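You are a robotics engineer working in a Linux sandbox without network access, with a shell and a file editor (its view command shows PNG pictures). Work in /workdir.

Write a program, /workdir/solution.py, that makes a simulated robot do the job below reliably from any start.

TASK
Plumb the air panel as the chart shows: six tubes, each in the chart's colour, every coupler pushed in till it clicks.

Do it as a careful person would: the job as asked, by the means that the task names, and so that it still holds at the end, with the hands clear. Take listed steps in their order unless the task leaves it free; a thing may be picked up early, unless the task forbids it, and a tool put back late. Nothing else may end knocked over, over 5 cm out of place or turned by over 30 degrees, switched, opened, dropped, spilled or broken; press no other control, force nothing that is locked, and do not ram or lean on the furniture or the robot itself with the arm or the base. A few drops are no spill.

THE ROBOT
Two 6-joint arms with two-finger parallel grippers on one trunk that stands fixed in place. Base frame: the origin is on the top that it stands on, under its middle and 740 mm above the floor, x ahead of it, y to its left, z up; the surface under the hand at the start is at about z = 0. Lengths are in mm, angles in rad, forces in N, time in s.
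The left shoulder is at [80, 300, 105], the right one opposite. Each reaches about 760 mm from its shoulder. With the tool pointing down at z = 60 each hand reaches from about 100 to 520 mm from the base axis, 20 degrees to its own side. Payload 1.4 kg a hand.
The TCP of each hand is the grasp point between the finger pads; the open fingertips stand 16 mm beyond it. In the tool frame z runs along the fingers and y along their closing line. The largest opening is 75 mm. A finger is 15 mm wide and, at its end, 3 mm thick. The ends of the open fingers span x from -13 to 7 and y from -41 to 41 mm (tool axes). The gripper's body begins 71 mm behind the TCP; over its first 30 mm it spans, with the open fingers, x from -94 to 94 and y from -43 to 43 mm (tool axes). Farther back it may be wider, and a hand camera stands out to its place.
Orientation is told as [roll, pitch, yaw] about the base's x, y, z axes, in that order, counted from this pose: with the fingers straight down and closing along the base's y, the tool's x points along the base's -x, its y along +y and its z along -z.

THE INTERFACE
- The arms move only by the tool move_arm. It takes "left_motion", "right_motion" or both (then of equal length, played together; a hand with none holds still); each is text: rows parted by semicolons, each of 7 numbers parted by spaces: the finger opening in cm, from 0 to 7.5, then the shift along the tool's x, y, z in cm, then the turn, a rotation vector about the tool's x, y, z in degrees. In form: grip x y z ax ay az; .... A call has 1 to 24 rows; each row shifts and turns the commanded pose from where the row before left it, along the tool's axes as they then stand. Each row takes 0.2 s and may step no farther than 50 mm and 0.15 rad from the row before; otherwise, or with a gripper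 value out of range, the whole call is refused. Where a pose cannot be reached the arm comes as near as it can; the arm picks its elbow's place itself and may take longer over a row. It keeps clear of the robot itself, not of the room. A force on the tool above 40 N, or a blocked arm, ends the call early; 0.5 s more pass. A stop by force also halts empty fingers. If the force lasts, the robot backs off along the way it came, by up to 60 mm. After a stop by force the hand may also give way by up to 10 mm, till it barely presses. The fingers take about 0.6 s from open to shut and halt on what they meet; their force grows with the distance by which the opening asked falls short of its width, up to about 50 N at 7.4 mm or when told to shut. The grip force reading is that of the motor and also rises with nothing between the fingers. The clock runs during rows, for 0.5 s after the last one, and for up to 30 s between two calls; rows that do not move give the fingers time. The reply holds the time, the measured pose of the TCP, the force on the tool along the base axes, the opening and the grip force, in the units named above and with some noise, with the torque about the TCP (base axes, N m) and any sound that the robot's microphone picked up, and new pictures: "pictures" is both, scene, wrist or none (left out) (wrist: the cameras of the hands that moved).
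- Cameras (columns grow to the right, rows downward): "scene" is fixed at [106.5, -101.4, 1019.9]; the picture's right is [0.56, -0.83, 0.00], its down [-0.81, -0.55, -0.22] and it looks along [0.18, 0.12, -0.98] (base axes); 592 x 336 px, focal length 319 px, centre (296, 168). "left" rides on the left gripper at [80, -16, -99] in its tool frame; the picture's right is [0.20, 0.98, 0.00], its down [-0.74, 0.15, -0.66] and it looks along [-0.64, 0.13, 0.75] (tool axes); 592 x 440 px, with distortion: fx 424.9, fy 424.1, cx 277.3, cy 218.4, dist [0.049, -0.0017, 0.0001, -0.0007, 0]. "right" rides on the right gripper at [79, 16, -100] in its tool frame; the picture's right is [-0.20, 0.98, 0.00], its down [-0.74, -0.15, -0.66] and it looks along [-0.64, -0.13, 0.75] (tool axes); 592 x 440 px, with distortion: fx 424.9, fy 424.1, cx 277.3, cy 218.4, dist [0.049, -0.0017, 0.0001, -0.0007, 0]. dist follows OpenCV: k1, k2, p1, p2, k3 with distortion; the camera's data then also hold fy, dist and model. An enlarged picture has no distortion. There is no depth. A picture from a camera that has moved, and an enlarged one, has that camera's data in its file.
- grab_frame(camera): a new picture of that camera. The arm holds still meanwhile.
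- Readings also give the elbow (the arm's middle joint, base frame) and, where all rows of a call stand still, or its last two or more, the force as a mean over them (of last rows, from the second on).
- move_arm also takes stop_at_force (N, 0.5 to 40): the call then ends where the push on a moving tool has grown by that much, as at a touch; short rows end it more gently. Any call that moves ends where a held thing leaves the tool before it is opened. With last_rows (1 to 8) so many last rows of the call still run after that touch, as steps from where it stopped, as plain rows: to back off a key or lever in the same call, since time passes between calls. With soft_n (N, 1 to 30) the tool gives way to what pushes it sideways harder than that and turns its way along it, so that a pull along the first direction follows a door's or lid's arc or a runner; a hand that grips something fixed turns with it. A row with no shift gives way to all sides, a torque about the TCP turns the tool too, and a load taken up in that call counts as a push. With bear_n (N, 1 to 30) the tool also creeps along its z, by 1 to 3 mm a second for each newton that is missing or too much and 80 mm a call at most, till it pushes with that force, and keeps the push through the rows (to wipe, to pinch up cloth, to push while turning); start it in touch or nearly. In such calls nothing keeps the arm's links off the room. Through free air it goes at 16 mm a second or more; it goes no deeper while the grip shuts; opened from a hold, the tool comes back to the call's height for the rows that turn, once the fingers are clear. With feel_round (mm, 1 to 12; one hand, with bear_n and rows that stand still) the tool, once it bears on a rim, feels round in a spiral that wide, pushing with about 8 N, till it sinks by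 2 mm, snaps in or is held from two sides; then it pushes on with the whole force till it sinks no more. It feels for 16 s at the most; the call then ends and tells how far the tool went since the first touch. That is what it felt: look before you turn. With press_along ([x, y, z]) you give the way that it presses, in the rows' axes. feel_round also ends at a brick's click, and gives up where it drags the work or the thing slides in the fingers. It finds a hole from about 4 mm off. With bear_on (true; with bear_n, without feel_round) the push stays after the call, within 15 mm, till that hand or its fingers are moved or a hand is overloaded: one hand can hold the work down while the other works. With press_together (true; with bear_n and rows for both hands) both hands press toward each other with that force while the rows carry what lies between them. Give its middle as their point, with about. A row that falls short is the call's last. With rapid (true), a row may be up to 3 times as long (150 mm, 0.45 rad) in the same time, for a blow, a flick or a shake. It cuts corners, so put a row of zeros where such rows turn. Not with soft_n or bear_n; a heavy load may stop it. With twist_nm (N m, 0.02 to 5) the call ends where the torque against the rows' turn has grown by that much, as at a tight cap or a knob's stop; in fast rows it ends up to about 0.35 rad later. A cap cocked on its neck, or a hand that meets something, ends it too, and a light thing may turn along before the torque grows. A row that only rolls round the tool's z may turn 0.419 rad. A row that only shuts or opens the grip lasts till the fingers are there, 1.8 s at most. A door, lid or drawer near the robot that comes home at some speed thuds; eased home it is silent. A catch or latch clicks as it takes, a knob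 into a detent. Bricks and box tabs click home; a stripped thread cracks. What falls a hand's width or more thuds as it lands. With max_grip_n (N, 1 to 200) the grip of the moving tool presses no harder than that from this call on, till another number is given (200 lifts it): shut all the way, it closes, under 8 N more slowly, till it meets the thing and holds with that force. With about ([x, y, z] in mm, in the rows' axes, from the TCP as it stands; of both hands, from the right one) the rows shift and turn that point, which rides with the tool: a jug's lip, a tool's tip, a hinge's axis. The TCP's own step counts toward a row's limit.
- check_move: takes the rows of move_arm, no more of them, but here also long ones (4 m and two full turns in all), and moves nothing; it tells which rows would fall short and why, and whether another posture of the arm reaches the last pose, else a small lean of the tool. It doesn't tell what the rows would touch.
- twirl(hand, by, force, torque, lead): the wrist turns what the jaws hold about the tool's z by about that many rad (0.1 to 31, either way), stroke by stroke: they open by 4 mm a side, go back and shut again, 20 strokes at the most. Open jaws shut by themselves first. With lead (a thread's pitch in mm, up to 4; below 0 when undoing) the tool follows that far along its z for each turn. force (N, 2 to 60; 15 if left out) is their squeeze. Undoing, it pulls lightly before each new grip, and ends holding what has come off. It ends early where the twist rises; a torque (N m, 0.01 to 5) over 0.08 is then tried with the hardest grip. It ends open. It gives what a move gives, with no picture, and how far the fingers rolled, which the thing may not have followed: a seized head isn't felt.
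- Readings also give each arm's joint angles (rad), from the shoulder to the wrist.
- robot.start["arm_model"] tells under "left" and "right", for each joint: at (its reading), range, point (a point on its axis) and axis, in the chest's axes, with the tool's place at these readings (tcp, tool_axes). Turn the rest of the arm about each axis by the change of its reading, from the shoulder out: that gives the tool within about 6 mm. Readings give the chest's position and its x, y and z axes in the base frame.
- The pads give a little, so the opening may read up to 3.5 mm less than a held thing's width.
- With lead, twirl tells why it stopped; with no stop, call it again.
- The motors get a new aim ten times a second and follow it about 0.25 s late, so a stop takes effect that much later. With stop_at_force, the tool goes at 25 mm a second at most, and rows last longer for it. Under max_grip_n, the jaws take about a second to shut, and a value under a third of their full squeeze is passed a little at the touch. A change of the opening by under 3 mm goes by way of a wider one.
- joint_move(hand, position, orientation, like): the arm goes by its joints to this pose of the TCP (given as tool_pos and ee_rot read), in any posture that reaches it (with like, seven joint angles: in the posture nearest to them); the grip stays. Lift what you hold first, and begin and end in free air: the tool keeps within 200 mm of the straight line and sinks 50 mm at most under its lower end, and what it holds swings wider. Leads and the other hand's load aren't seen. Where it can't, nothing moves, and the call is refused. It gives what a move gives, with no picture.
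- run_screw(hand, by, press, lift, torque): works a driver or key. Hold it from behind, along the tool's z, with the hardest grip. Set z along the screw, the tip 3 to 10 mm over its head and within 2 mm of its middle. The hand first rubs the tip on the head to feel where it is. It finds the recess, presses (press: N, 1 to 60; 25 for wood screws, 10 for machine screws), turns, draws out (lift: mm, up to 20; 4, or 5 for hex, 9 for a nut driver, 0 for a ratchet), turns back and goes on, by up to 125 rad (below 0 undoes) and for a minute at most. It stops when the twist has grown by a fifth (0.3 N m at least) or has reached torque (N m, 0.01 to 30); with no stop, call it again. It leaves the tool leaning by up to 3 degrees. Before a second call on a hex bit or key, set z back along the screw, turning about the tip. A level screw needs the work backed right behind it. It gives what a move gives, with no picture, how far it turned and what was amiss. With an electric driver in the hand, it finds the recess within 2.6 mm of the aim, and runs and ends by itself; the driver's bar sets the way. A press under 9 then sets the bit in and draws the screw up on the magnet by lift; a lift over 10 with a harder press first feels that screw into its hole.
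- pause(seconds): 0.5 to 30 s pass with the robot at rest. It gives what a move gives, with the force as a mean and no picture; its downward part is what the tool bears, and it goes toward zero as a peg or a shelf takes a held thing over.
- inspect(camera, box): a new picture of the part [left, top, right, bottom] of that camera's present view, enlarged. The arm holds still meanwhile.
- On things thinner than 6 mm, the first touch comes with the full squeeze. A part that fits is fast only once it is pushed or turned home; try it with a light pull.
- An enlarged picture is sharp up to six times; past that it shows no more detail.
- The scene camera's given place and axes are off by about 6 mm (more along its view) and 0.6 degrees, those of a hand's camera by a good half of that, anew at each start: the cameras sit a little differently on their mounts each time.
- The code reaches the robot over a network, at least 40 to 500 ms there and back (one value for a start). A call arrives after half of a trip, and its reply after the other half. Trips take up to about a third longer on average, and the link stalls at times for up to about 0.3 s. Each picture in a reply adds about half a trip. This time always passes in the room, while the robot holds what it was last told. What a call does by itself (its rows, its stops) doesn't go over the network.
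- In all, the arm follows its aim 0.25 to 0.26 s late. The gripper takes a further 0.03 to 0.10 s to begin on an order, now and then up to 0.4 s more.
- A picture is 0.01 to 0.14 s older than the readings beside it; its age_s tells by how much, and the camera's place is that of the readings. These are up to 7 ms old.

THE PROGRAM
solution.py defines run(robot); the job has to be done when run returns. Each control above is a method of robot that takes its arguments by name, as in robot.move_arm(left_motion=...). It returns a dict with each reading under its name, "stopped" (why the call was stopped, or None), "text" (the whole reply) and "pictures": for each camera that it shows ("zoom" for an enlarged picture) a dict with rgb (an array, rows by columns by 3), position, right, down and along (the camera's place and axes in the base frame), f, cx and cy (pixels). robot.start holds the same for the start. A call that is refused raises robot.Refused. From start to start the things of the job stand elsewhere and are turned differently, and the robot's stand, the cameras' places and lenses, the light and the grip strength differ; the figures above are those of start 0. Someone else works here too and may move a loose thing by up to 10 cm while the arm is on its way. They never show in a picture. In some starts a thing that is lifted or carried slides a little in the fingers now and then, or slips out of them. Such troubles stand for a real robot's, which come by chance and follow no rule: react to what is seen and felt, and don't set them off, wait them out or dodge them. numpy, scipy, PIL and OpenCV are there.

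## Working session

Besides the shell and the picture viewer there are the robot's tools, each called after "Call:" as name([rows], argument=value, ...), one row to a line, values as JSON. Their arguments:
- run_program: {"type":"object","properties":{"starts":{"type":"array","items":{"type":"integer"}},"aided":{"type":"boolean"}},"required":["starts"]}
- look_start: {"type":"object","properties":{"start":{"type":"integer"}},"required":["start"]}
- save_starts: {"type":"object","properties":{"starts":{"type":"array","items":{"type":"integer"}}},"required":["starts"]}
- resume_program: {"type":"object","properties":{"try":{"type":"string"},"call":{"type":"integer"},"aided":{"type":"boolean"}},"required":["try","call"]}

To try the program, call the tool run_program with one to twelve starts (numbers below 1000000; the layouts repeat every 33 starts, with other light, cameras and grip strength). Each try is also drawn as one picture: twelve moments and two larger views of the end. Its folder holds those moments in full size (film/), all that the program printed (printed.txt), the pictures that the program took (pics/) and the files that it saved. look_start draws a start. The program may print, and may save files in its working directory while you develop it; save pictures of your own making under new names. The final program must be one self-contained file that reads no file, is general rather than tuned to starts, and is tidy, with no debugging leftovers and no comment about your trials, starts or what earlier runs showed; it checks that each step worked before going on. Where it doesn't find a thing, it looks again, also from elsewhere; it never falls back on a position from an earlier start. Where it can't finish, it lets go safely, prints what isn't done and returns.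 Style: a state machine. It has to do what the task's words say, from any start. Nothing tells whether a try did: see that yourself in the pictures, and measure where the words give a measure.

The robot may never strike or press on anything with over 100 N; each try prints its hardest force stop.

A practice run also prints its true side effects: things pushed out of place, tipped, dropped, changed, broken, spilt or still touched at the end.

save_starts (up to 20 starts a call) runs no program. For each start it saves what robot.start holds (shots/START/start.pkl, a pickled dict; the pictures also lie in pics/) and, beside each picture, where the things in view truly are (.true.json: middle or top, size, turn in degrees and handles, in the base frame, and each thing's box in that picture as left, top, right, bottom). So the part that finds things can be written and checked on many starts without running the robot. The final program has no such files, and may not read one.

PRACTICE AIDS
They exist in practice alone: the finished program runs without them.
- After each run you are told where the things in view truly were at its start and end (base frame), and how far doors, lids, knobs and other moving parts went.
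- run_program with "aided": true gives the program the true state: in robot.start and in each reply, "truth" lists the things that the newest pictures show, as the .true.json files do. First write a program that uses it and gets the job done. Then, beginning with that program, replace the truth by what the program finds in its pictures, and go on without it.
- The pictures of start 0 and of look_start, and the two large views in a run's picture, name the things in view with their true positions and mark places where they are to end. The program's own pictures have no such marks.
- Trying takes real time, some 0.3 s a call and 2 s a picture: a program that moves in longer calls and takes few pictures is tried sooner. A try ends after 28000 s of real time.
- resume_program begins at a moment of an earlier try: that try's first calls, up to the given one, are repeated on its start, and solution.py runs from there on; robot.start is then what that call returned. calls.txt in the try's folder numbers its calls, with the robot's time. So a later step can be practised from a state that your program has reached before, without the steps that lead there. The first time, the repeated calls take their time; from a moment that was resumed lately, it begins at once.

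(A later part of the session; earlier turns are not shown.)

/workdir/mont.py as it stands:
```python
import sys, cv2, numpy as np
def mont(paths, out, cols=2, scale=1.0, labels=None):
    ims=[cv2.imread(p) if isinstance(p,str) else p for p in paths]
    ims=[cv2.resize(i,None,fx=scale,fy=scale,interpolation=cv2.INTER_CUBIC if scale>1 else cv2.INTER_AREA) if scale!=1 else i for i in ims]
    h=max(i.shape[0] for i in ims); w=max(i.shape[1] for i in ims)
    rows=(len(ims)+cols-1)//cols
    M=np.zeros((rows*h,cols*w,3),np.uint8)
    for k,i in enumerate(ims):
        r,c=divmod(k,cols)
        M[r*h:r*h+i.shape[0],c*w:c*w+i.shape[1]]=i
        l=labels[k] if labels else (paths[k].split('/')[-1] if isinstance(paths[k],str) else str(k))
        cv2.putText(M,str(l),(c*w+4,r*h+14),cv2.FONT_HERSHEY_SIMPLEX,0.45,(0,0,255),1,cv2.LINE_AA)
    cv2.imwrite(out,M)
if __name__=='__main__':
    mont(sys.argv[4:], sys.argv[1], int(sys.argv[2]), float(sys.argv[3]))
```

```bash
cd /workdir && sed -n 760,1100p plumb.py
```

```text
        for hand in self.hands.values():
            p, R = mirrored(pose, hand.side)
            hand.opening, ways[hand] = 0, self.way_to(hand, origin + p, R)
        self.move(ways, pictures='wrist')
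        return [(hand, self.picture(hand)) for hand in self.hands.values()]

    def recalibrate(self):
        self.panel = calibrate(list(self.hands.values()), self.panel)

    # ---- keeping track of the couplers

    def on_table(self, places):
        return (places[:, 0] < self.panel[0]) & (places[:, 0] > 120) & (np.abs(places[:, 1] - self.panel[1]) < 520)

    def open_ports(self, tube):
        return [port for port in tube.ports if port not in self.plugged]

    def couplers_in(self, views):
        colours = {tube.colour for tube in CHART if self.open_ports(tube)}
        return [c for view in views for colour in colours for c in find_couplers(view, colour, self.on_table)]

    def mismatch(self, tube, ends):
        """How unlikely couplers are to be this tube's: far from its ports, or not side by side as an unused tube's lie."""
        middle = port_places(self.panel)[list(tube.ports), 1].mean()
        cost = sum((end.place[1] - middle) ** 2 for end in ends) / 2000
        if len(ends) == 2:
            apart, askew = np.linalg.norm(ends[0].place - ends[1].place), wrap(ends[0].heading - ends[1].heading)
            cost += min(2 * abs(apart - 63) + 60 * abs(askew), 25)
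        return cost

    def take_stock(self, sightings):
        """Gives each loose coupler its tube, and tells whether all were found."""
        self.loose, self.fresh = [], True
        for colour in range(3):
            tubes = [tube for tube in CHART if tube.colour == colour]
            counts = [len(self.open_ports(tube)) for tube in tubes]
            found = distinct([c for c in sightings if c.colour == colour])[:sum(counts)]
            if len(found) == sum(counts):
                shares = [(ends, [c for c in found if c not in ends]) for ends in combinations(found, counts[0])]
                for tube, ends in zip(tubes, min(shares, key=lambda share: sum(map(self.mismatch, tubes, share)))):
                    for end in ends:
                        end.tube = tube
                self.loose += found
        print('stock', ' '.join('%s%s%d,%d/%d(%.2f,%.2f)' % (COLOURS[c.colour][2], c.tube.side[0], *c.place, np.degrees(c.heading), c.score, c.clutter) for c in sorted(self.loose, key=lambda c: -c.place[1])))
        return len(self.loose) + len(self.plugged) == 12

    def ends_of(self, tube):
        """A tube's loose couplers, from left to right as seen along them."""
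        ends = [c for c in self.loose if c.tube == tube]
        left = sum((c.pose[1][:2, 1] for c in ends), np.array([0, 0.5]))
        return sorted(ends, key=lambda c: -c.place @ left)

    def tube_height(self, colour, places):
        """How high a tube of this colour would be at these places: plugged ones hang from their ports."""
        z = np.full(len(places), 9.0)
        for tube in CHART:
            if tube.colour == colour and len(self.open_ports(tube)) < 2:
                left, right = port_places(self.panel)[list(tube.ports), 1]
                under = (places[:, 1] < left + 40) & (places[:, 1] > right - 40)
                z[under] = np.interp(self.panel[0] - places[under, 0], [40, 90, 160], [PORT_Z, 32, 9])
        return z

    def take_on(self, port, coupler):
        """Sets the next piece of work; the other hand stands aside."""
        self.port, self.target, self.hand = port, coupler, self.hands[coupler.tube.side]
        self.grip, self.berth, self.landing, self.slid = GRIPS[0], (0, 0), 0.0, 0.0
        self.fresh = self.checked = False
        self.tries[port] += 1
        self.hand.opening = 0
        self.park([other for other in self.hands.values() if other is not self.hand])

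    def hover(self, aside):
        """Looks at the chosen coupler from close by: the view and what may be that coupler."""
        hand, target, (p, R) = self.hand, self.target, self.grip_pose(self.grip)
        p = at_height(p + turn((target.heading + self.grip[1]) * UP) @ [60 * self.grip[0], aside, 0], TRAVEL_Z - 6)
        if aside and not self.can_work_at(hand, p, R):
            return None, []
        self.go(*self.way_to(hand, p, R), pictures='wrist')
        view = hand.view(self.picture(hand))
        others = [c.place for c in self.loose if c.colour == target.colour and c is not target]

        def wanted(places):
            keep = self.on_table(places) & (np.linalg.norm(places - target.place, axis=1) < 90)
            return keep & np.all([np.linalg.norm(places - other, axis=1) > 20 for other in others], 0)

        return view, [c for c in distinct(find_couplers(view, target.colour, wanted, [target.place])) if wanted(c.place[None])[0]]

    # ---- the held coupler

    def holds(self):
        return 11 < self.hand.gap < 15

    def grip_pose(self, grip, offset=(0, 0)):
        (pitch, flip), (middle, axes) = grip, self.target.pose
        R = attitude(0, pitch, self.target.heading + flip)
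        return middle + axes @ [GRIP_STATION + offset[0], offset[1], -3.5] - R @ FINGER_TIP, R

    def tool_pose(self, middle, axes):
        """The tool's pose that gives the held coupler this pose."""
        R = axes @ self.held[1].T
        return middle - R @ self.held[0], R

    def at_port(self, depth, offset=(0, 0)):
        """The tool's pose that puts the nipple's tip this deep into the port."""
        facing = turn(self.panel[2] * UP)
        return self.tool_pose(port_places(self.panel)[self.port] + facing @ ([depth, *offset] - NIPPLE_TIP), facing)

    def tip_at_port(self):
        """The nipple's tip from the port's mouth: inward, sideways, upward."""
        p, R = self.hand.pose()
        tip = p + R @ (self.held[0] + self.held[1] @ NIPPLE_TIP)
        return (tip - port_places(self.panel)[self.port]) @ turn(self.panel[2] * UP)

    def slide_seen(self, view):
        """How far above its expected place the body's front edge shows between the fingers, against the panel."""
        p, R = self.hand.pose()
        rises = np.arange(-16, 9, 0.5)
        edge = np.array([[(10, y * SIGN[self.hand.side], 7 + rise) for rise in rises] for y in (0.5, 2, 3.5)])
        body = sample(view.paint, view.project(p + (self.held[0] + edge @ self.held[1].T) @ R.T)).sum(2).mean(0)
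        step = np.convolve(body, np.r_[-np.ones(6) / 6, 0, np.ones(8) / 8], 'valid')
        self.debug = (view, view.project(p + (self.held[0] + edge @ self.held[1].T) @ R.T), 8 + step.argmax())
        return rises[8 + step.argmax()] if step.max() > 0.35 else 0.0

    def push(self, offset, steps):
        """Presses the coupler along the port's axis by (depth, force) steps; returns what was heard."""
        inward = turn(self.panel[2] * UP) @ [1, 0, -0.2]
        heard = self.go(*[Stop(*self.at_port(depth, offset), 14, force * inward) for depth, force in steps], keep_aim=True)
        print('   push', steps[-1], self.tip_at_port().round(1), self.reply[self.hand.side + '_wrist_force'], heard)
        return heard

    # ---- states

    def survey(self):
        """Finds the panel, and by its rings the errors of both arms and cameras."""
        shots, guesses = [], []
        for count, pose in enumerate(SURVEY_POSES + LOOKOUTS + SPARE_LOOKOUTS, 1):
            shift = np.median(guesses, axis=0)[1] if guesses and count <= len(SURVEY_POSES) else 0
            for hand, picture in self.look_around(pose, np.array([0, shift, 0])):
                view = hand.view(picture)
                rings = find_rings(view)
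                named = name_rings(view, rings)
                if named:
                    hand.note(zip(named[0], [xy for xy, _ in rings]))
                    guesses.append(named[1])
                shots.append((hand, self.reply, view, rings))
            if count >= len(SURVEY_POSES + LOOKOUTS) and all(len(h.sightings) >= 8 for h in self.hands.values()):
                break
        if not guesses:
            print('The panel was not found.')
            return self.finish
        for hand in self.hands.values():
            views = [view for owner, _, view, _ in shots if owner is hand]
            hand.fingers, tip = find_fingers(views)
            hand.tip_slopes = views[0].slopes(tip)
        self.panel = np.median(guesses, axis=0)
        self.recalibrate()
        for hand in self.hands.values():
            hand.sightings = []
        for hand, reply, view, rings in shots:
            hand.read(reply)
            hand.note(match_rings(hand.place(view), rings, self.panel, 15))
        self.recalibrate()
        for hand, reply, view, _ in shots:
            hand.read(reply)
            hand.place(view)
        complete = self.take_stock(self.couplers_in(view for _, _, view, _ in shots[2 * len(SURVEY_POSES):]))
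        return self.choose if complete else self.scan

    def scan(self):
        """Looks the table over for the loose couplers, from more places while some are missing."""
        sightings = []
        for count, pose in enumerate(LOOKOUTS + SPARE_LOOKOUTS, 1):
            sightings += self.couplers_in(hand.view(picture) for hand, picture in self.look_around(pose))
            if count >= len(LOOKOUTS) and self.take_stock(sightings):
                break
        return self.choose

    def check_ports(self):
        """Looks at the panel from above. An empty port is open again; a coupler that is not home is taken anew."""
        origin, facing = at_height(self.panel, 0), turn(self.panel[2] * UP)
        views = [hand.view(picture) for pose in PORT_LOOKOUTS for hand, picture in self.look_around(pose, origin)]
        self.checked, self.popped, count, hanging = True, False, len(self.plugged), []
        for tube in CHART:
            for port, mouth in zip(tube.ports, port_places(self.panel)[list(tube.ports)]):
                depth = depth_in_port(views, tube.colour, mouth, facing)
                print('   port', PORTS[port], depth and round(depth, 1))
                if depth is not None and depth < SEATED_DEPTH:
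                    self.plugged.discard(port)
                if depth is not None and depth > -2 and port not in self.plugged and self.tries[port] < MOST_TRIES:
                    place = mouth + facing @ ([depth, 0, 0] - NIPPLE_TIP)
                    hanging.append((port, Coupler(tube.colour, place[:2], self.panel[2], height=PORT_Z - 1, tube=tube)))
        if not hanging:
            return self.scan if len(self.plugged) < count else self.choose
        self.take_on(*hanging[0])
        self.go(*self.way_to(self.hand, at_height(self.grip_pose(self.grip)[0], TRAVEL_Z + 10), attitude(0, WORK_PITCH, self.panel[2])))
        return self.grasp

    def choose(self):
        """Picks the next coupler and its port: a begun tube first, then a tube that nothing lies on."""
        if self.reply['time'] > MOST_SECONDS:
            return self.finish
        if self.popped:
            return self.check_ports
        options = []
        for rank, tube in enumerate(CHART):
            ports = self.open_ports(tube)
            ends = self.ends_of(tube)
            if not ports or len(ends) < len(ports) or self.tries[ports].max() >= MOST_TRIES:
                continue
            for i, (coupler, port) in enumerate(zip(ends, ports)):
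                cost = rank + 3 * self.tries[port] + 20 * max(max(c.clutter for c in ends) - 0.08, 0)
                if len(ports) == 2:     # the first end should draw the loop open, but not taut
                    spread = (port_places(self.panel)[port, 1] - ends[1 - i].place[1]) * (1 - 2 * i)
                    cost += 8 + abs(spread - 180) / 300
                options.append((cost, port, coupler))
        if not options and not self.checked:
            return self.check_ports
        if not options:
            return self.scan if len(self.plugged) < 12 and not self.fresh else self.finish
        self.take_on(*min(options, key=lambda option: option[0])[1:])
        return self.approach

    def approach(self):
        """Looks at the coupler again, from the sides if something hides it, until it lies where it is expected."""
        hand, target = self.hand, self.target
        for _ in range(4):
            self.grip = next((grip for grip in GRIPS if self.can_work_at(hand, *self.grip_pose(grip))), None)
            if self.grip is None:
                break
            view, found = self.hover(0)
            for aside in (45, -45):
                if all(c.score < 0.5 for c in found):
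                    found += self.hover(aside * SIGN[hand.side])[1]
            if not found:
                break
            seen = max(found, key=lambda c: c.score - np.linalg.norm(c.place - target.place) / 100)
            shifted = np.linalg.norm(seen.place - target.place) > 15
            turned = abs(wrap(seen.heading - target.heading)) > 0.3
            target.place, target.heading = seen.place, seen.heading
            print('   hover', seen.place.round(1), round(np.degrees(seen.heading), 1), round(seen.score, 2), round(seen.clutter, 2), self.grip)
            if shifted and len(self.open_ports(target.tube)) == 2:
                break
            if not shifted and not turned:
                around = Surroundings(view, target, self.tube_height)
                self.berth = next((berth for berth in around.berths(self.panel[0])[:6] if not any(berth)
                                   or self.can_work_at(hand, *self.grip_pose(self.grip, berth))), (0, 0))
                self.landing = around.landing(self.berth)
                return self.grasp
        return self.scan

    def grasp(self):
        """Comes down at a free spot with shut fingers, so that no tube gets between them, and pushes its way over
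        the coupler; opens, takes it, and draws it out to that spot."""
        hand, (p, R) = self.hand, self.grip_pose(self.grip)
        berth, landing = self.grip_pose(self.grip, self.berth)[0], self.grip_pose(self.grip, (self.landing, 0))[0]
        over = 16 * UP
        sweep = [Stop(landing + over, R, 12)] if any(self.berth) else []
        self.go(Stop(berth + over - 30 * R[:, 2], R), Stop(berth + over, R, 20), *sweep)
        if self.settle(landing + over, R, 2.0, UP) > 8:
            return self.let_go
        slide = [Stop(landing + 2 * UP, R, 10), Stop(p + 2 * UP, R, 12)] if self.landing else []
        self.go(Stop(opening=OPENING, wait=1), *slide, Stop(p, R, 10, wait=1), Stop(opening=0, wait=2))
        (p1, R1), (middle, _) = hand.pose(), self.target.pose
        print('   grip', (*self.berth, round(self.landing)), (p1 - p).round(1), hand.gap)
        self.loose = [c for c in self.loose if c is not self.target]
        if not self.holds():
            return self.let_go
        self.held = (R1.T @ (middle - p1) * [1, 0, 1], attitude(0, *self.grip).T)
        if middle[2] > PORT_Z / 2:
            return self.insert
        if any(self.berth):
            self.go(Stop(p + 5 * UP, R), Stop(berth + 7 * UP, R, 14))
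        return self.carry if self.grip == GRIPS[0] else self.lay_down

    def carry(self):
        """Takes the coupler over the other tubes to its port and looks at both."""
        hand = self.hand
        self.go(*self.way_to(hand, *self.at_port(-33), 32), pictures='wrist')
        if not self.holds():
            return self.let_go
        if np.linalg.norm(self.tip_at_port() - [-33, 0, 0]) > 20:
            return self.lay_down
        view = hand.view(self.picture(hand))
        self.slid = self.slide_seen(view)
        print('   held', self.held[0].round(1), 'slid', self.slid)
        hand.note(match_rings(view, find_rings(view), self.panel, 8))
        self.recalibrate()
        return self.insert

    def insert(self):
        """Feeds the nipple into the port, searching round if it meets the face, and presses till it clicks."""
        first = [(0, -self.slid)] if abs(self.slid) > 2.5 else []
        for offset in first + list(SEARCH):
            self.go(Stop(*self.at_port(-7, offset), 15))
            self.settle(*self.at_port(-7, offset), 1.5, np.array([1.0, 0, 0]))
            print('   before', self.tip_at_port().round(1))
            heard = self.push(offset, [(-2, 0), (1, 0), (4, 1), (7, 3), (9, 6), (11, 10), (12, 14)])
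            if 'snap' not in heard and self.tip_at_port()[0] > 7 and not self.reply['stopped']:
                heard += self.push(offset, [(12, 19)])
            if not self.reply['stopped']:
                heard += self.push(offset, [(12, 0), (11, -2.5)])
            if not self.holds():
                return self.let_go
            if heard.rfind('snap') > heard.rfind('pop') and self.tip_at_port()[0] > 5:
                self.plugged.add(self.port)
                self.held = (self.held[0] - self.held[1] @ [0, *offset], self.held[1])
                return self.release
            self.go(Stop(*self.at_port(-10, offset), 10), keep_aim=True)
        return self.lay_down

    def release(self):
        """Eases the trial pull off, opens and rises clear."""
        p, R = self.at_port(NIPPLE_LENGTH)
        self.go(Stop(p, R, wait=1), Stop(opening=OPENING, wait=1), Stop(at_height(p - [8, 0, 0], TRAVEL_Z + 5), R, 20), keep_aim=True)
        self.held = None
        print('plugged', PORTS[self.port])
        return self.choose

    def lay_down(self):
        """Lays the held coupler before its port, turned toward it as far as the arm allows, to be taken anew."""
        hand, port = self.hand, port_places(self.panel)[self.port]
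        spots = [port[:2] + (x, y) for x in (-85, -110, -135) for y in (0, -30, 30)]
        spots.sort(key=lambda spot: -min([np.linalg.norm(spot - c.place) for c in self.loose] + [50]))
        axis = hand.pose()[1] @ self.held[1][:, 0]
        for share in (0, 0.25, 0.5, 0.75, 1):
            for spot in spots[:3]:
                middle, axes = lying(*spot, share * np.arctan2(axis[1], axis[0]))
                p, R = self.tool_pose(middle + UP, axes)
                if self.can_work_at(hand, p, R):
                    self.go(*self.way_to(hand, p + 12 * UP, R, 30), Stop(p, R, 8))
                    return self.let_go
        return self.let_go

    def let_go(self):
        """Opens the fingers and rises clear."""
        p, R = self.hand.pose()
        self.go(Stop(opening=max(OPENING, self.hand.gap + 8), wait=2), Stop(at_height(p, max(p[2], TRAVEL_Z)), R, 20))
        self.held = None
        return self.scan

    def finish(self):
```

```bash
cd /workdir && sed -n 1100,1120p plumb.py; cat dev.py; cat brief.py; cat pics.py; cat ed.py; python3 brief.py 020_start60
```

```text
    def finish(self):
        """Takes the hands back and tells what is not done."""
        self.park(self.hands.values())
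        for tube in CHART:
            for port in self.open_ports(tube):
                print(f'Not done: the {COLOURS[tube.colour]} tube is not plugged into {PORTS[port]}.')


def run(robot):
    state = Job(robot).survey
    while state:
        state = state()
import pickle,sys,time,copy,numpy as np,cv2
import plumb
np.set_printoptions(precision=2,suppress=True,linewidth=250,legacy='1.25')
LIMIT=[520]
class Spy:
    def __init__(s,robot): s.r=robot; s.start=robot.start; s.Refused=robot.Refused; s.n=0; s.t=0; s.log=[(0,'start',robot.start)]; s.state=''; s.truth=[]
    def __getattr__(s,k):
        f=getattr(s.r,k)
        def g(**a):
            if s.t>LIMIT[0]: raise SystemExit('time cap')
            r=f(**a); s.n+=1; s.t=r.get('time',s.t); s.log.append((s.n,s.state,r))
            if r.get('truth') and r['pictures']: s.truth=r['truth']
            for l in r['text'].split('\n'):
                if not l.startswith(('time','left_','right_','chest','left joints','right joints','taken','heard: snap','stops so far','every row')) and 'times; it' not in l and l.strip(): print('   >> call',s.n,l[:250])
            return r
        return g
def drive(robot,hook=None,job=None,state=None,n0=0):
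    spy=Spy(robot); spy.n=n0
    if job is None: job=plumb.Job(spy); state=job.survey
    else: job.robot=spy; state=getattr(job,state)
    real=sys.stdout; sys.stdout=open('log.txt','w',buffering=1)
    saves={}; t0=time.process_time()
    try:
        while state:
            spy.state=state.__name__
            if spy.state in ('choose','approach','grasp','carry','insert','scan','check_ports'):
                d={k:v for k,v in job.__dict__.items() if k not in ('robot','reply','debug')}; saves[spy.n,spy.state]=pickle.dumps(d)
            print('[%d t=%.0f] %s'%(spy.n,job.reply['time'],spy.state), plumb.PORTS[job.port] if spy.state=='approach' else '')
            name=spy.state; state=state()
            if name=='survey' and job.panel is not None:
                print('panel',job.panel)
                for h in job.hands.values(): print(h.side,len(h.sightings),np.degrees(h.error[:9]),h.error[9:12],'rms %.2f'%np.std(h.misfit(h.error,job.panel)[15:]))
            if name=='carry' and getattr(job,'debug',None):
                v,uv,k=job.debug; im=v.rgb[90:260,190:380,::-1]; im=cv2.resize((255*(im/255.)**.7).astype(np.uint8),None,fx=2,fy=2,interpolation=cv2.INTER_CUBIC)
                for i,c in ((0,(255,0,0)),(-1,(255,0,0)),(32,(0,0,255)),(k,(0,255,0))): cv2.polylines(im,[(((uv[:,i]-[190,90])*2-.5)*16).astype(np.int32)],False,c,1,cv2.LINE_AA,4)
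                cv2.imwrite('held_%03d.png'%spy.n,im); job.debug=None
            if name in ('approach','carry') and spy.truth and job.target is not None:
                ref=np.r_[job.target.place,7] if name=='approach' else job.hand.pose()[0]
                T=[t for t in spy.truth if t['name']==plumb.COLOURS[job.target.colour]+' coupler']
                if T: t=min(T,key=lambda t:np.linalg.norm(t['centre']-ref)); print('   T',t['centre'],t['yaw']+90,t['tilt'])
            if hook and hook(job,name): break
    finally:
        for f in (sys.stdout,real): print('RESULT plugged',len(job.plugged),'tries',job.tries,'calls',spy.n,'t',job.reply['time'],'cpu %.0f'%(time.process_time()-t0),file=f)
        sys.stdout=real
        pickle.dump(saves,open('saves.pkl','wb'))
        for _,_,r in spy.log:
            for p in r.get('pictures',{}).values(): p['rgb']=cv2.imencode('.png',p['rgb'])[1]
        pickle.dump(spy.log,open('log.pkl','wb'))
def restore(robot,run,call,state):
    job=plumb.Job.__new__(plumb.Job); job.__dict__.update(pickle.loads(pickle.load(open(f'/workdir/runs/{run}/saves.pkl','rb'))[call,state])); job.reply=robot.start; job.robot=robot
    return job
def load(run):
    L=pickle.load(open(f'/workdir/runs/{run}/log.pkl','rb'))
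    for _,_,r in L:
        for p in r.get('pictures',{}).values(): p['rgb']=cv2.imdecode(p['rgb'],1)
    return L
import sys,re,os
# compact view of a try's log: normal couplers on one line
for run in sys.argv[1:]:
    f=f'runs/{run}/log.txt'
    if not os.path.exists(f): f=f'runs/{run}/printed.txt'
    print('=====',run); out=''
    for l in open(f):
        l=l.rstrip()
        if l.startswith('   T') or l.startswith('   port') or re.match(r'\[.*\] (choose|grasp|carry|insert|release)',l) or l.startswith('   before') or l.startswith('   push (11'): continue
        l=re.sub(r'\s+',' ',l).replace('(-0.47, 0)','').replace('[ ','[').replace(' ]',']')
        m=re.match(r' hover \[(\S+) (\S+)\] (\S+) (\S+) (\S+)(.*)',l)
        if m: l=' H%d,%d/%d(%s,%s)%s'%(float(m[1]),float(m[2]),float(m[3]),m[4],m[5],m[6].strip())
        m=re.match(r' push \(12, (\d+)\) \[(\S+) (\S+) (\S+)\] \[.*\](.*)',l)
        if m: l=' P%s:%d,%d,%d%s'%(m[1],float(m[2]),float(m[3]),float(m[4]),m[5])
        m=re.match(r' held .* slid (.*)',l)
        if m: l=' s'+m[1]
        m=re.match(r' grip (\(.*\)) \[(\S+) (\S+) (\S+)\] (.*)',l)
        if m: l=' G%s z%s g%s'%(m[1].replace(' ','').replace('(0,0,0)',''),m[4],m[5])
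        if l.startswith('plugged'): l=' OK'
        if l.startswith(' >>'): l=l[:150]
        l=l.replace('approach ','')
        out+=l if l.startswith(' ') else '\n'+l
    # drop the plain one-go couplers
    lines=[l for l in out.split('\n') if l and not (os.environ.get('ALL') is None and re.fullmatch(r'\[\d+ t=\d+\] [A-Z12 ]+( H\S+){1,2} G\S* z\S+ g12\.\d s-?[012]\.\d P14:\S+ snap OK',l))]
    lines=[re.sub(r'\(0\.[89]\d,0\.0\d\)|\(1\.0\d,0\.0\d\)','',l) for l in lines if not l.startswith(('panel','left','right','RESULT'))]
    print('\n'.join(lines).replace('\nstock',' stock'))
import sys,dev,cv2
from mont import mont
# python3 pics.py run cols scale call[:side] ...
L=dev.load(sys.argv[1]); ims=[];lab=[]
for a in sys.argv[4:]:
    rng,_,side=a.partition(':'); lo,_,hi=rng.partition('-'); hi=hi or lo
    for n,s,r in L:
        if int(lo)<=n<=int(hi):
            for k,p in r.get('pictures',{}).items():
                if k!='scene' and k.startswith(side): ims.append(p['rgb'][:300,:,::-1].copy()); lab.append(f'{n} {s} {k}')
mont(ims,'v/a.png',int(sys.argv[2]),float(sys.argv[3]),lab); print(lab)
class Ed:
    def __init__(s,f='plumb.py'): s.f=f; s.s=open(f).read()
    def rep(s,a,b):
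        assert s.s.count(a)==1,(s.s.count(a),a); s.s=s.s.replace(a,b)
    def between(s,a,b,new):
        assert s.s.count(a)==1,(s.s.count(a),a); i=s.s.index(a); j=s.s.index(b,i); s.s=s.s[:i]+new+s.s[j:]
    def save(s): open(s.f,'w').write(s.s)
===== 020_start60
[0 t=0] survey stock al348,433/-27 al317,376/-24 ul375,278/7 ul384,213/7 ll342,157/16 ll346,100/16 ur351,62/-9 ur354,-2/-6 lr297,-79/13 lr312,-141/13 ar358,-206/-12 ar343,-269/-12
[39 t=71] END A H332,19/-48
[41 t=74] scan stock al348,432/-27 al321,375/-26 ul374,276/7 ul383,212/7 ur379,45/-73 ur329,20/-48 lr296,-78/13 lr312,-139/13 ar354,-206/-12 ar341,-269/-12
[44 t=80] 2A
[44 t=80] scan stock al349,433/-27 al321,374/-26 ul375,277/7 ul383,213/7 ur382,43/-73 ur331,19/-48 lr298,-78/13 lr312,-140/13 ar357,-206/-13 ar341,-268/-11
[91 t=164] END A H394,16/122(0.16,0.23)(-0.2, 0)
[95 t=168] scan stock al349,433/-27 al320,376/-26 ur394,15/-68 ur338,-2/-52(0.63,0.34) ar357,-206/-12 ar342,-268/-11
[140 t=254] 2A
[140 t=254] scan stock ur393,16/-68 ur338,-1/-52(0.63,0.35)
[143 t=260] END A H337,-2/-53(0.59,0.28) G z8.6 g10.8
[148 t=267] let_go >> call 149 right hand out of reach, approached as far as the arm can: row 1 (row 1: the arm can't take that pose from this posture; short by 0.0 mm 
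[149 t=274] scan >> call 150 left hand out of reach, approached as far as the arm can: row 5 (row 5: the arm would meet the other arm; short by 35.0 mm and 0.052 rad) >> call 151 heard: pop >> call 151 stopped in row 4 (right hand): the force on the tool passed its limit at 41 N (the readings are from after the stop); the commanded pose  stock ur387,14/-61 ur341,-5/-55
[152 t=281] check_ports
[154 t=285] scan stock ur411,29/-57 ur276,-25/-88 lr255,-301/162
[157 t=293] 2B H280,-301/-12(0.91,0.0)(-0.3, 3.141592653589793) H275,-296/173 H249,-288/177(-0.3, 3.141592653589793) >> call 166 right hand would fall short: row 2 (row 2: the arm would meet the robot's body; short by 4.0 mm and 0.0 rad; no clear posture reaches the
[168 t=302] scan stock ur410,29/-57 ur275,-26/-88 lr236,-108/-165
[171 t=309] 2B H232,-138/77(0.62,0.12)(-0.3, 3.141592653589793) H230,-185/-85 H180,-167/159(0.95,0.0)(0.05, 0) H158,-160/166(0.98,0.0)(-0.3, 3.141592653589793)
[179 t=324] scan stock ur411,28/-57 ur277,-25/-88 lr223,-127/-149
[182 t=331] 2B H195,-205/-99(1.0,0.05)(-0.3, 3.141592653589793) H215,-223/-71(-0.3, 3.141592653589793) >> call 187 right hand would fall short: row 1, 2 (row 1: the arm would meet the robot's body; short by 17.0 mm and 2.199 rad; another posture of the >> call 188 right hand would fall short: row 1, 2 (row 1: the arm would meet the robot's body; short by 15.0 mm and 1.99 rad; another posture of the  H236,-230/-38(-0.3, 3.141592653589793) >> call 191 right hand would fall short: row 1, 2 (row 1: the arm would meet the robot's body; short by 13.0 mm and 1.449 rad; another posture of the H216,-246/-114(-0.2, 0)
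[193 t=344] scan stock ur409,31/-57 ur277,-25/-88 lr219,-198/-163
[196 t=351] 2B H196,-265/-101(1.0,0.02)(-0.3, 3.141592653589793) H163,-300/-165(0.64,0.2)(0.05, 0) >> call 201 right hand would fall short: row 1, 2 (row 1: the arm would meet the robot's body; short by 11.0 mm and 0.471 rad; no clear posture reach >> call 202 right hand would fall short: row 1, 2 (row 1: the arm would meet the robot's body; short by 5.0 mm and 0.209 rad; no clear posture reache >> call 203 right hand would fall short: row 2 (row 2: the arm would meet the robot's body; short by 41.0 mm and 0.0 rad; no clear posture reaches th
[203 t=358] scan stock ur409,30/-57 ur277,-24/-88 lr216,-141/-137
[206 t=368] 2A
[206 t=368] scan stock ur408,27/-58 ur276,-26/-88 lr222,-203/-151
[209 t=375] 2B >> call 210 right hand would fall short: row 2 (row 2: the arm would meet the robot's body; short by 51.0 mm and 0.0 rad; no clear posture reaches th H195,-267/-98(0.05, 3.141592653589793) H157,-279/174(-0.2, 0) >> call 215 right hand would fall short: row 2 (row 2: the arm would meet the robot's body; short by 59.0 mm and 0.0 rad; no clear posture reaches th >> call 216 right hand would fall short: row 2 (row 2: the arm would meet the robot's body; short by 37.0 mm and 0.0 rad; no clear posture reaches th H137,-300/-143(0.99,0.0)(0.3, 3.141592653589793) >> call 219 right hand would fall short: row 1, 2 (row 1: the arm would meet the robot's body; short by 43.0 mm and 0.663 rad; no clear posture reach >> call 220 right hand would fall short: row 1, 2 (row 1: the arm would meet the robot's body; short by 33.0 mm and 0.471 rad; no clear posture reach >> call 221 right hand would fall short: row 1, 2 (row 1: the arm would meet the robot's body; short by 23.0 mm and 0.332 rad; no clear posture reach
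[221 t=387] scan >> call 224 heard: pop stock ur408,27/-57 ur276,-27/-88 lr231,-353/-156
[224 t=394] check_ports
[226 t=399] scan stock ur411,29/-57 ur276,-26/-88 lr219,-201/-163 lr227,-361/-148
[229 t=407] END A H278,-21/-88(0.72,0.19)(-0.3, 3.141592653589793)
[236 t=416] let_go
[237 t=418] scan stock ur409,26/-57 ur282,-22/-84 lr207,-82/-77 lr337,-154/-37(0.98,0.12)
[240 t=425] 2A
[240 t=425] scan stock ur410,28/-57 ur281,-22/-85 lr208,-80/-76 lr337,-155/-37(0.98,0.11)
[243 t=432] END A H283,-19/-84(-0.3, 3.141592653589793) G z0.7 g13.6
[247 t=439] lay_down
[249 t=442] let_go
[250 t=444] scan stock ur422,25/-76 ur320,-79/-85 lr207,-80/-77 lr337,-156/-36(0.78,0.22)
[253 t=452] 2A
[253 t=452] scan stock ur422,25/-75 ur320,-78/-85 lr208,-81/-76 lr338,-156/-36(0.78,0.22)
[256 t=458] 2A
[256 t=458] scan stock ur420,26/-75 lr207,-79/-76 ur319,-81/-86 lr337,-154/-36(0.78,0.23)
[259 t=466] check_ports
[261 t=470] finish
Not done: the blue tube is not plugged into 2A.
Not done: the blue tube is not plugged into END A.
Not done: the yellow tube is not plugged into 2B.
Not done: the yellow tube is not plugged into END B.
```

```bash
cd /workdir && ls runs/020_start60 runs/020_start60/film | head -40; ALL=1 python3 brief.py 020_start60 | head -14; python3 pics.py 020_start60 4 0.66 5-7 40-44
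```

```text
runs/020_start60:
calls.txt
film
film.png
held_020.png
held_033.png
held_052.png
held_065.png
held_075.png
held_086.png
held_103.png
held_114.png
held_125.png
held_136.png
log.pkl
log.txt
pics
printed.txt
saves.pkl
solution.py

runs/020_start60/film:
00_0s.png
01_31s.png
02_57s.png
03_76s.png
04_102s.png
05_129s.png
06_164s.png
07_207s.png
08_260s.png
09_307s.png
10_382s.png
11_473s.png
===== 020_start60
[0 t=0] survey stock al348,433/-27 al317,376/-24 ul375,278/7 ul384,213/7 ll342,157/16 ll346,100/16 ur351,62/-9 ur354,-2/-6 lr297,-79/13 lr312,-141/13 ar358,-206/-12 ar343,-269/-12
[14 t=31] SIDE B H341,156/16 G z0.1 g12.6 s0.0 P14:14,3,0 snap OK
[24 t=48] 1B H378,88/-31 H378,94/-31 G(-7,7,0) z1.2 g12.6 s-0.5 P14:13,4,0 snap OK
[39 t=71] END A H332,19/-48
[41 t=74] scan stock al348,432/-27 al321,375/-26 ul374,276/7 ul383,212/7 ur379,45/-73 ur329,20/-48 lr296,-78/13 lr312,-139/13 ar354,-206/-12 ar341,-269/-12
[44 t=80] 2A
[44 t=80] scan stock al349,433/-27 al321,374/-26 ul375,277/7 ul383,213/7 ur382,43/-73 ur331,19/-48 lr298,-78/13 lr312,-140/13 ar357,-206/-13 ar341,-268/-11
[47 t=89] 1A H384,213/8 G z0.2 g12.9 s-0.5 P14:16,3,0 snap OK
[56 t=106] SIDE A H399,290/19 H400,289/20 G(-7,14,0) z0.6 g12.6 s-0.5 P14:14,0,1 snap OK
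[70 t=127] 2B H300,-78/13 G z-0. g12.9 s1.0 P14:21,-4,-1 snap OK
[79 t=143] END B H323,-140/-60 H320,-138/-59 G z-1.2 g12.9 s0.0 P14:16,-2,0 snap OK
[91 t=164] END A H394,16/122(0.16,0.23)(-0.2, 0)
[95 t=168] scan stock al349,433/-27 al320,376/-26 ur394,15/-68 ur338,-2/-52(0.63,0.34) ar357,-206/-12 ar342,-268/-11
['5 survey right', '5 survey left', '6 survey right', '6 survey left', '7 survey right', '7 survey left', '41 approach right', '42 scan right', '42 scan left', '43 scan right', '43 scan left', '44 scan right', '44 scan left']
```

View /workdir/v/a.png

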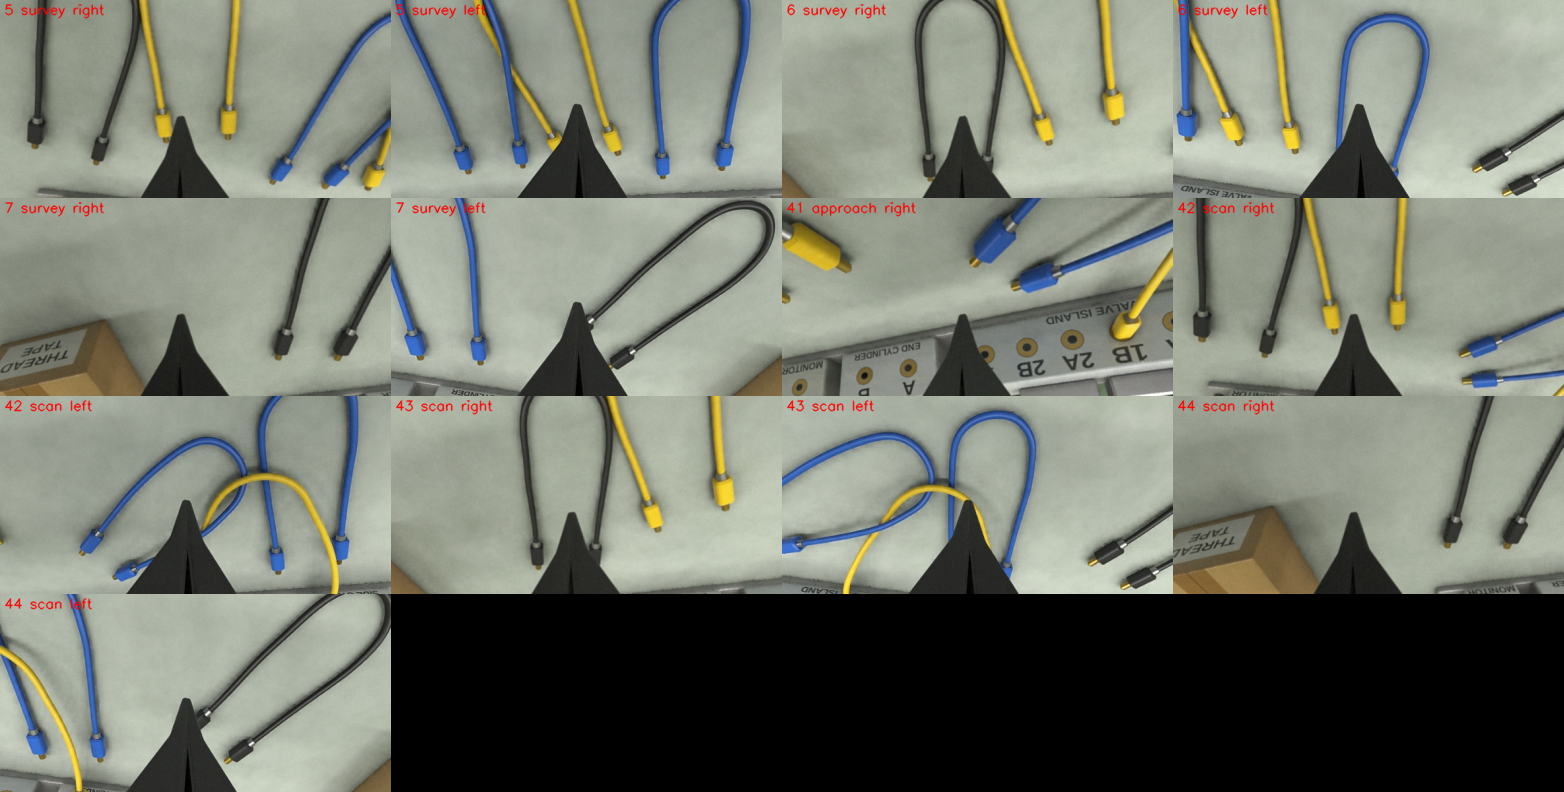

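View /workdir/runs/020_start60/film.png

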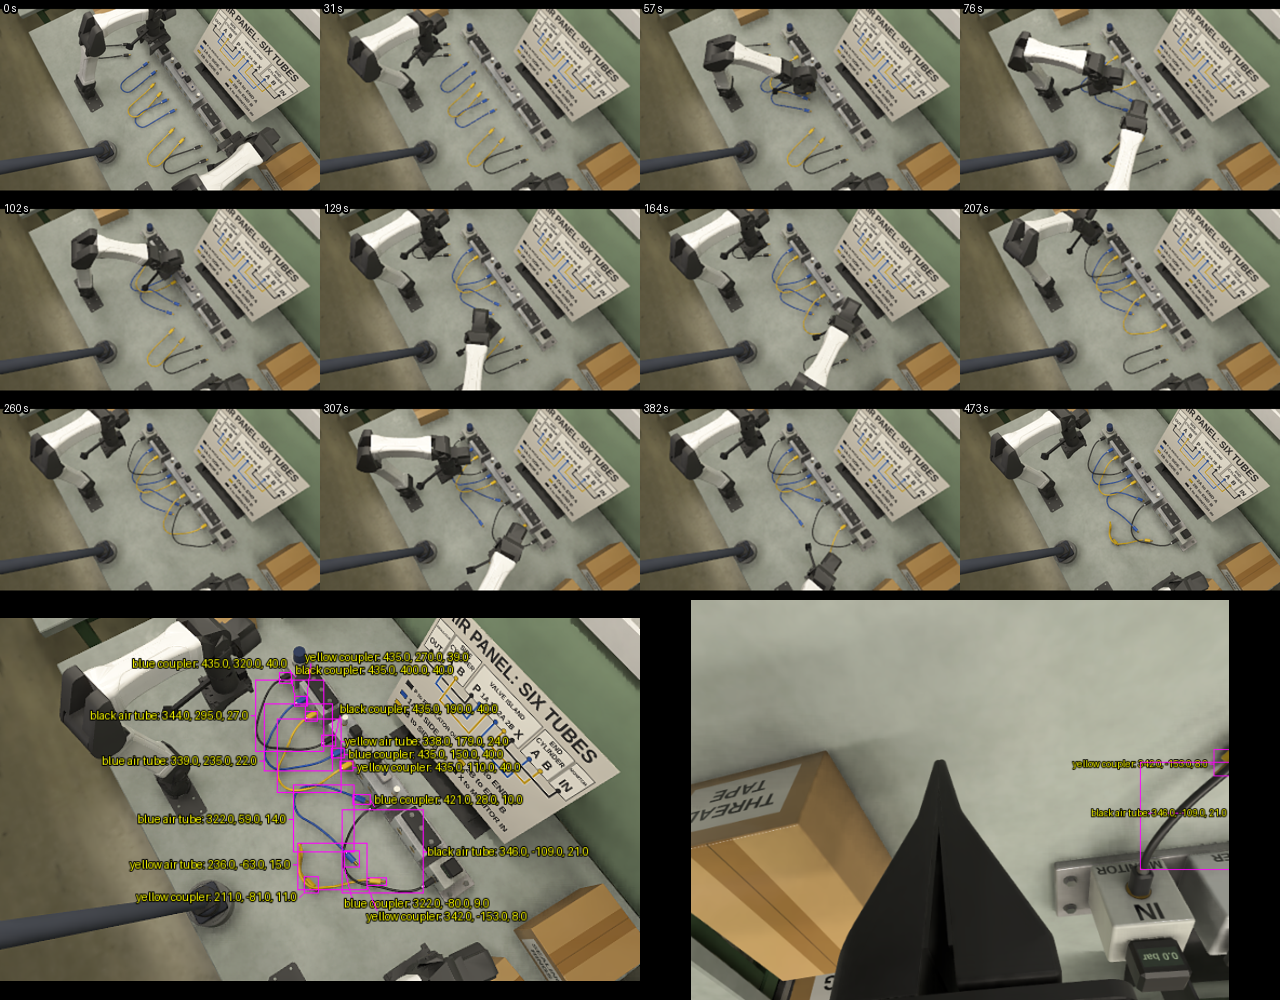

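```bash
cd /workdir && python3 brief.py 020_start62 020_start63 020_start33 020_start38 020_start40 020_start51 020_start55 020_start37 | cut -c1-900
```

```text
===== 020_start62
[0 t=0] survey stock al268,265/29 ul389,230/-29 ul358,173/-26 al288,170/12 ll368,108/-30 ll338,53/-29 ur368,-23/-7 ur359,-88/-6 lr322,-183/-1 lr319,-248/-1 ar370,-339/15 ar388,-400/16
[17 t=35] 1B H342,52/-48 H340,51/-48 G z-0.7 g13.0 s1.0 P14:16,4,0 snap OK
[74 t=137] 2B H321,-184/-1 G(-7,-14,-7) z-1.5 g13.0 s1.0 P14:16,-1,1 snap OK
[99 t=181] P H308,143/38(0.72,0.05)
[103 t=185] scan stock al315,166/16(0.72,0.40) al309,144/35(0.69,0.07) ar370,-339/15 ar388,-400/16
[128 t=236] OUT H315,166/14(0.71,0.36) G(-35,35,-35) z1.9 g5.4
[136 t=251] let_go
[137 t=257] scan stock al278,108/-137(0.23,0.47) al441,-84/-84(0.33,0.06)
[140 t=264] OUT
[140 t=264] scan stock al436,179/-113(0.51,0.00) al278,108/-138(0.24,0.47)
[143 t=271] P H288,115/-25(0.23,0.3) H321,158/9(0.63,0.18)
[147 t=280] scan stock stock stock al441,186/71(0.28,0.03) al328,144/26(0.63,0.12)
[167 t=316] P
[167 t=316] scan stock al334,208/7(0.66,0.18)
[170 t=323] P H334,208/6(0.77,0.2) G(-35,-21,0) z3.4 g13.7 s2.5 P14:12,4,0 snap OK
[183 t=344] check_ports
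[185 t=348] finish
===== 020_start63
[0 t=0] survey stock ul386,221/-12 al276,208/14 ul372,157/-12 al293,147/15 ll375,77/6 ll382,11/8 ur360,-99/10 ur371,-161/11 lr379,-223/10 lr390,-287/10 ar316,-312/-6(0.91,0.14) ar309,-375/-7
[102 t=217] P H319,113/27(0.68,0.03)
[106 t=222] scan stock al328,132/4(0.63,0.18) al294,95/-102(0.50,0.18) ar315,-311/-6 ar309,-376/-6
[130 t=278] OUT H319,113/23(0.69,0.08)
[134 t=283] scan stock al328,132/4(0.61,0.18) al294,96/-99(0.48,0.20)
[137 t=291] OUT H321,116/-41(0.51,0.17)
[139 t=294] scan stock al329,132/4(0.65,0.18) al295,95/-102(0.48,0.18)
[142 t=303] P H293,104/-125(0.33,0.19) H294,94/-33(0.33,0.11) H275,90/-137(0.12,0.4)
[158 t=328] scan stock al328,133/5(0.69,0.18) al295,96/-102(0.47,0.15)
[161 t=336] OUT H325,132/-3(0.4,0.33) G(-35,35,-23) z0.1 g6.5
[166 t=347] let_go
[167 t=349] scan stock al334,130/-3(0.67,0.34) al326,109/21(0.72,0.27)
[202 t=414] check_ports
[204 t=419] finish
===== 020_start33
[0 t=0] survey stock al364,371/-17 al344,310/-17 ul293,188/0 ul289,123/0(0.93,0.21) ll387,118/-9 ll377,54/-9 ur336,-40/4 ur340,-104/5 lr376,-184/6 ar307,-192/7(0.85,0.18) lr383,-247/7 ar317,-256/9(0.89,0.19)
[47 t=88] 2B H375,-184/5(0.9,0.13) G(-7,-28,0) z-0.1 g12.8 s-0.5 P14:5,0,-2 P14:16,-1,3 snap OK
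[98 t=174] 1A H312,94/-3(0.79,0.05)
[100 t=176] scan stock ul293,187/3(0.84,0.14) ul311,92/-6 ar303,-202/3(0.69,0.09) ar314,-216/22(0.77,0.21)
[114 t=202] 1A H307,77/-49(0.87,0.18) H305,76/-49(0.88,0.18) G(-7,14,0) z3.6 g13.0 s1.0 P14:15,1,0 snap OK
[129 t=226] IN
[135 t=231] scan stock ar303,-203/-1(0.74,0.09) ar314,-216/22(0.78,0.23)
[173 t=286] check_ports
[175 t=290] finish
===== 020_start38
[0 t=0] survey stock al377,373/11 al390,310/11 ul290,128/-7 ll390,109/7 ul281,62/-5 ll398,45/8 ur396,-68/-5 ur390,-132/-5 lr278,-150/36 lr316,-202/36 ar371,-337/16 ar389,-399/16
[50 t=89] SIDE A H323,64/11(0.8,0.03)
[52 t=91] scan stock al377,373/11 al390,310/11 ul302,121/0(0.54,0.36) ul319,64/11 lr278,-151/36 lr316,-203/36 ar370,-337/16 ar388,-398/17
[55 t=98] 2B H280,-148/36 G(-14,0,0) z1.6 g12.9 s3.0 P14:17,-3,-2 snap OK
[149 t=261] check_ports
[151 t=265] finish
===== 020_start40
[0 t=0] survey stock al336,313/24 al386,267/27 ul414,196/-22 ul384,137/-17 ll389,-49/1 ur392,-81/2 ll400,-112/0 ur391,-144/2 lr386,-223/-18 lr366,-283/-18 ar385,-331/-13 ar371,-394/-12
[17 t=33] 1B H393,-112/-58(1.0,0.02) H394,-118/-52(0.76,0.03) G(7,21,0) z0.5 g0.0
[24 t=42] let_go
[25 t=44] scan stock al337,313/25 al386,265/29 ul413,196/-22 ul383,136/-16 ur392,-81/0 ll366,-121/-80 ur389,-147/3(0.79,0.04) lr385,-224/-18 lr365,-284/-18 ar384,-331/-13 ar371,-395/-13
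[28 t=51] 1B H366,-125/-72 G(-14,-7,0) z0.7 g13.0 s0.0 P14:18,2,0 P19:22,3,0 snap OK
[162 t=269] check_ports
[164 t=273] finish
===== 020_start51
[0 t=0] survey stock al266,327/29 al297,271/31 ul352,214/-22 ul328,155/-21 ll374,81/18 ll394,19/18 ur375,-42/17 ur394,-103/17 lr311,-145/12(0.99,0.16) lr325,-209/12 ar252,-273/37 ar291,-324/37
[76 t=127] P H257,308/66(0.57,0.0)
[78 t=129] scan stock al259,315/65 al377,228/56 lr312,-146/11(0.81,0.21) lr325,-209/12 ar252,-273/38 ar291,-323/38
[90 t=155] P H377,233/39(0.69,0.23) G z-0.9 g13.3 s0.0 P14:12,0,0 snap OK
[149 t=254] check_ports
[151 t=258] finish
===== 020_start55
[0 t=0] survey stock al336,315/-10 al322,252/-11 ul272,185/27 ul331,133/28 ll346,58/-24 ll307,17/-15 ur372,-41/5 lr263,-78/-15 ur377,-103/5 lr250,-142/-12 ar381,-267/9 ar390,-329/9
[38 t=69] 2A H374,-36/13 G z0.3 g13.7 s1.0 P14:17,-1,0 snap OK
[87 t=148] 2B H320,-79/55(0.76,0.1) H320,-78/51(0.96,0.11) G(-7,-14,-7) z-0.2 g13.0 s1.0 P14:18,-1,1 snap OK
[145 t=247] check_ports
[147 t=250] finish
===== 020_start37
[0 t=0] survey stock al376,340/14 al392,278/14 ul346,223/0 ul340,161/-3 ur398,72/5 ll309,70/29(0.53,0.21) ll340,14/30(1.01,0.13) ur404,9/6 lr387,-165/17 lr405,-226/17 ar337,-284/-3 ar315,-338/-3
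[7 t=12] END A H404,11/5(0.9,0.01) G z-0.8 g12.6 s-1.5 P14:6,-1,0 P14:16,-1,3 snap OK
[151 t=267] check_ports
[153 t=271] finish
```

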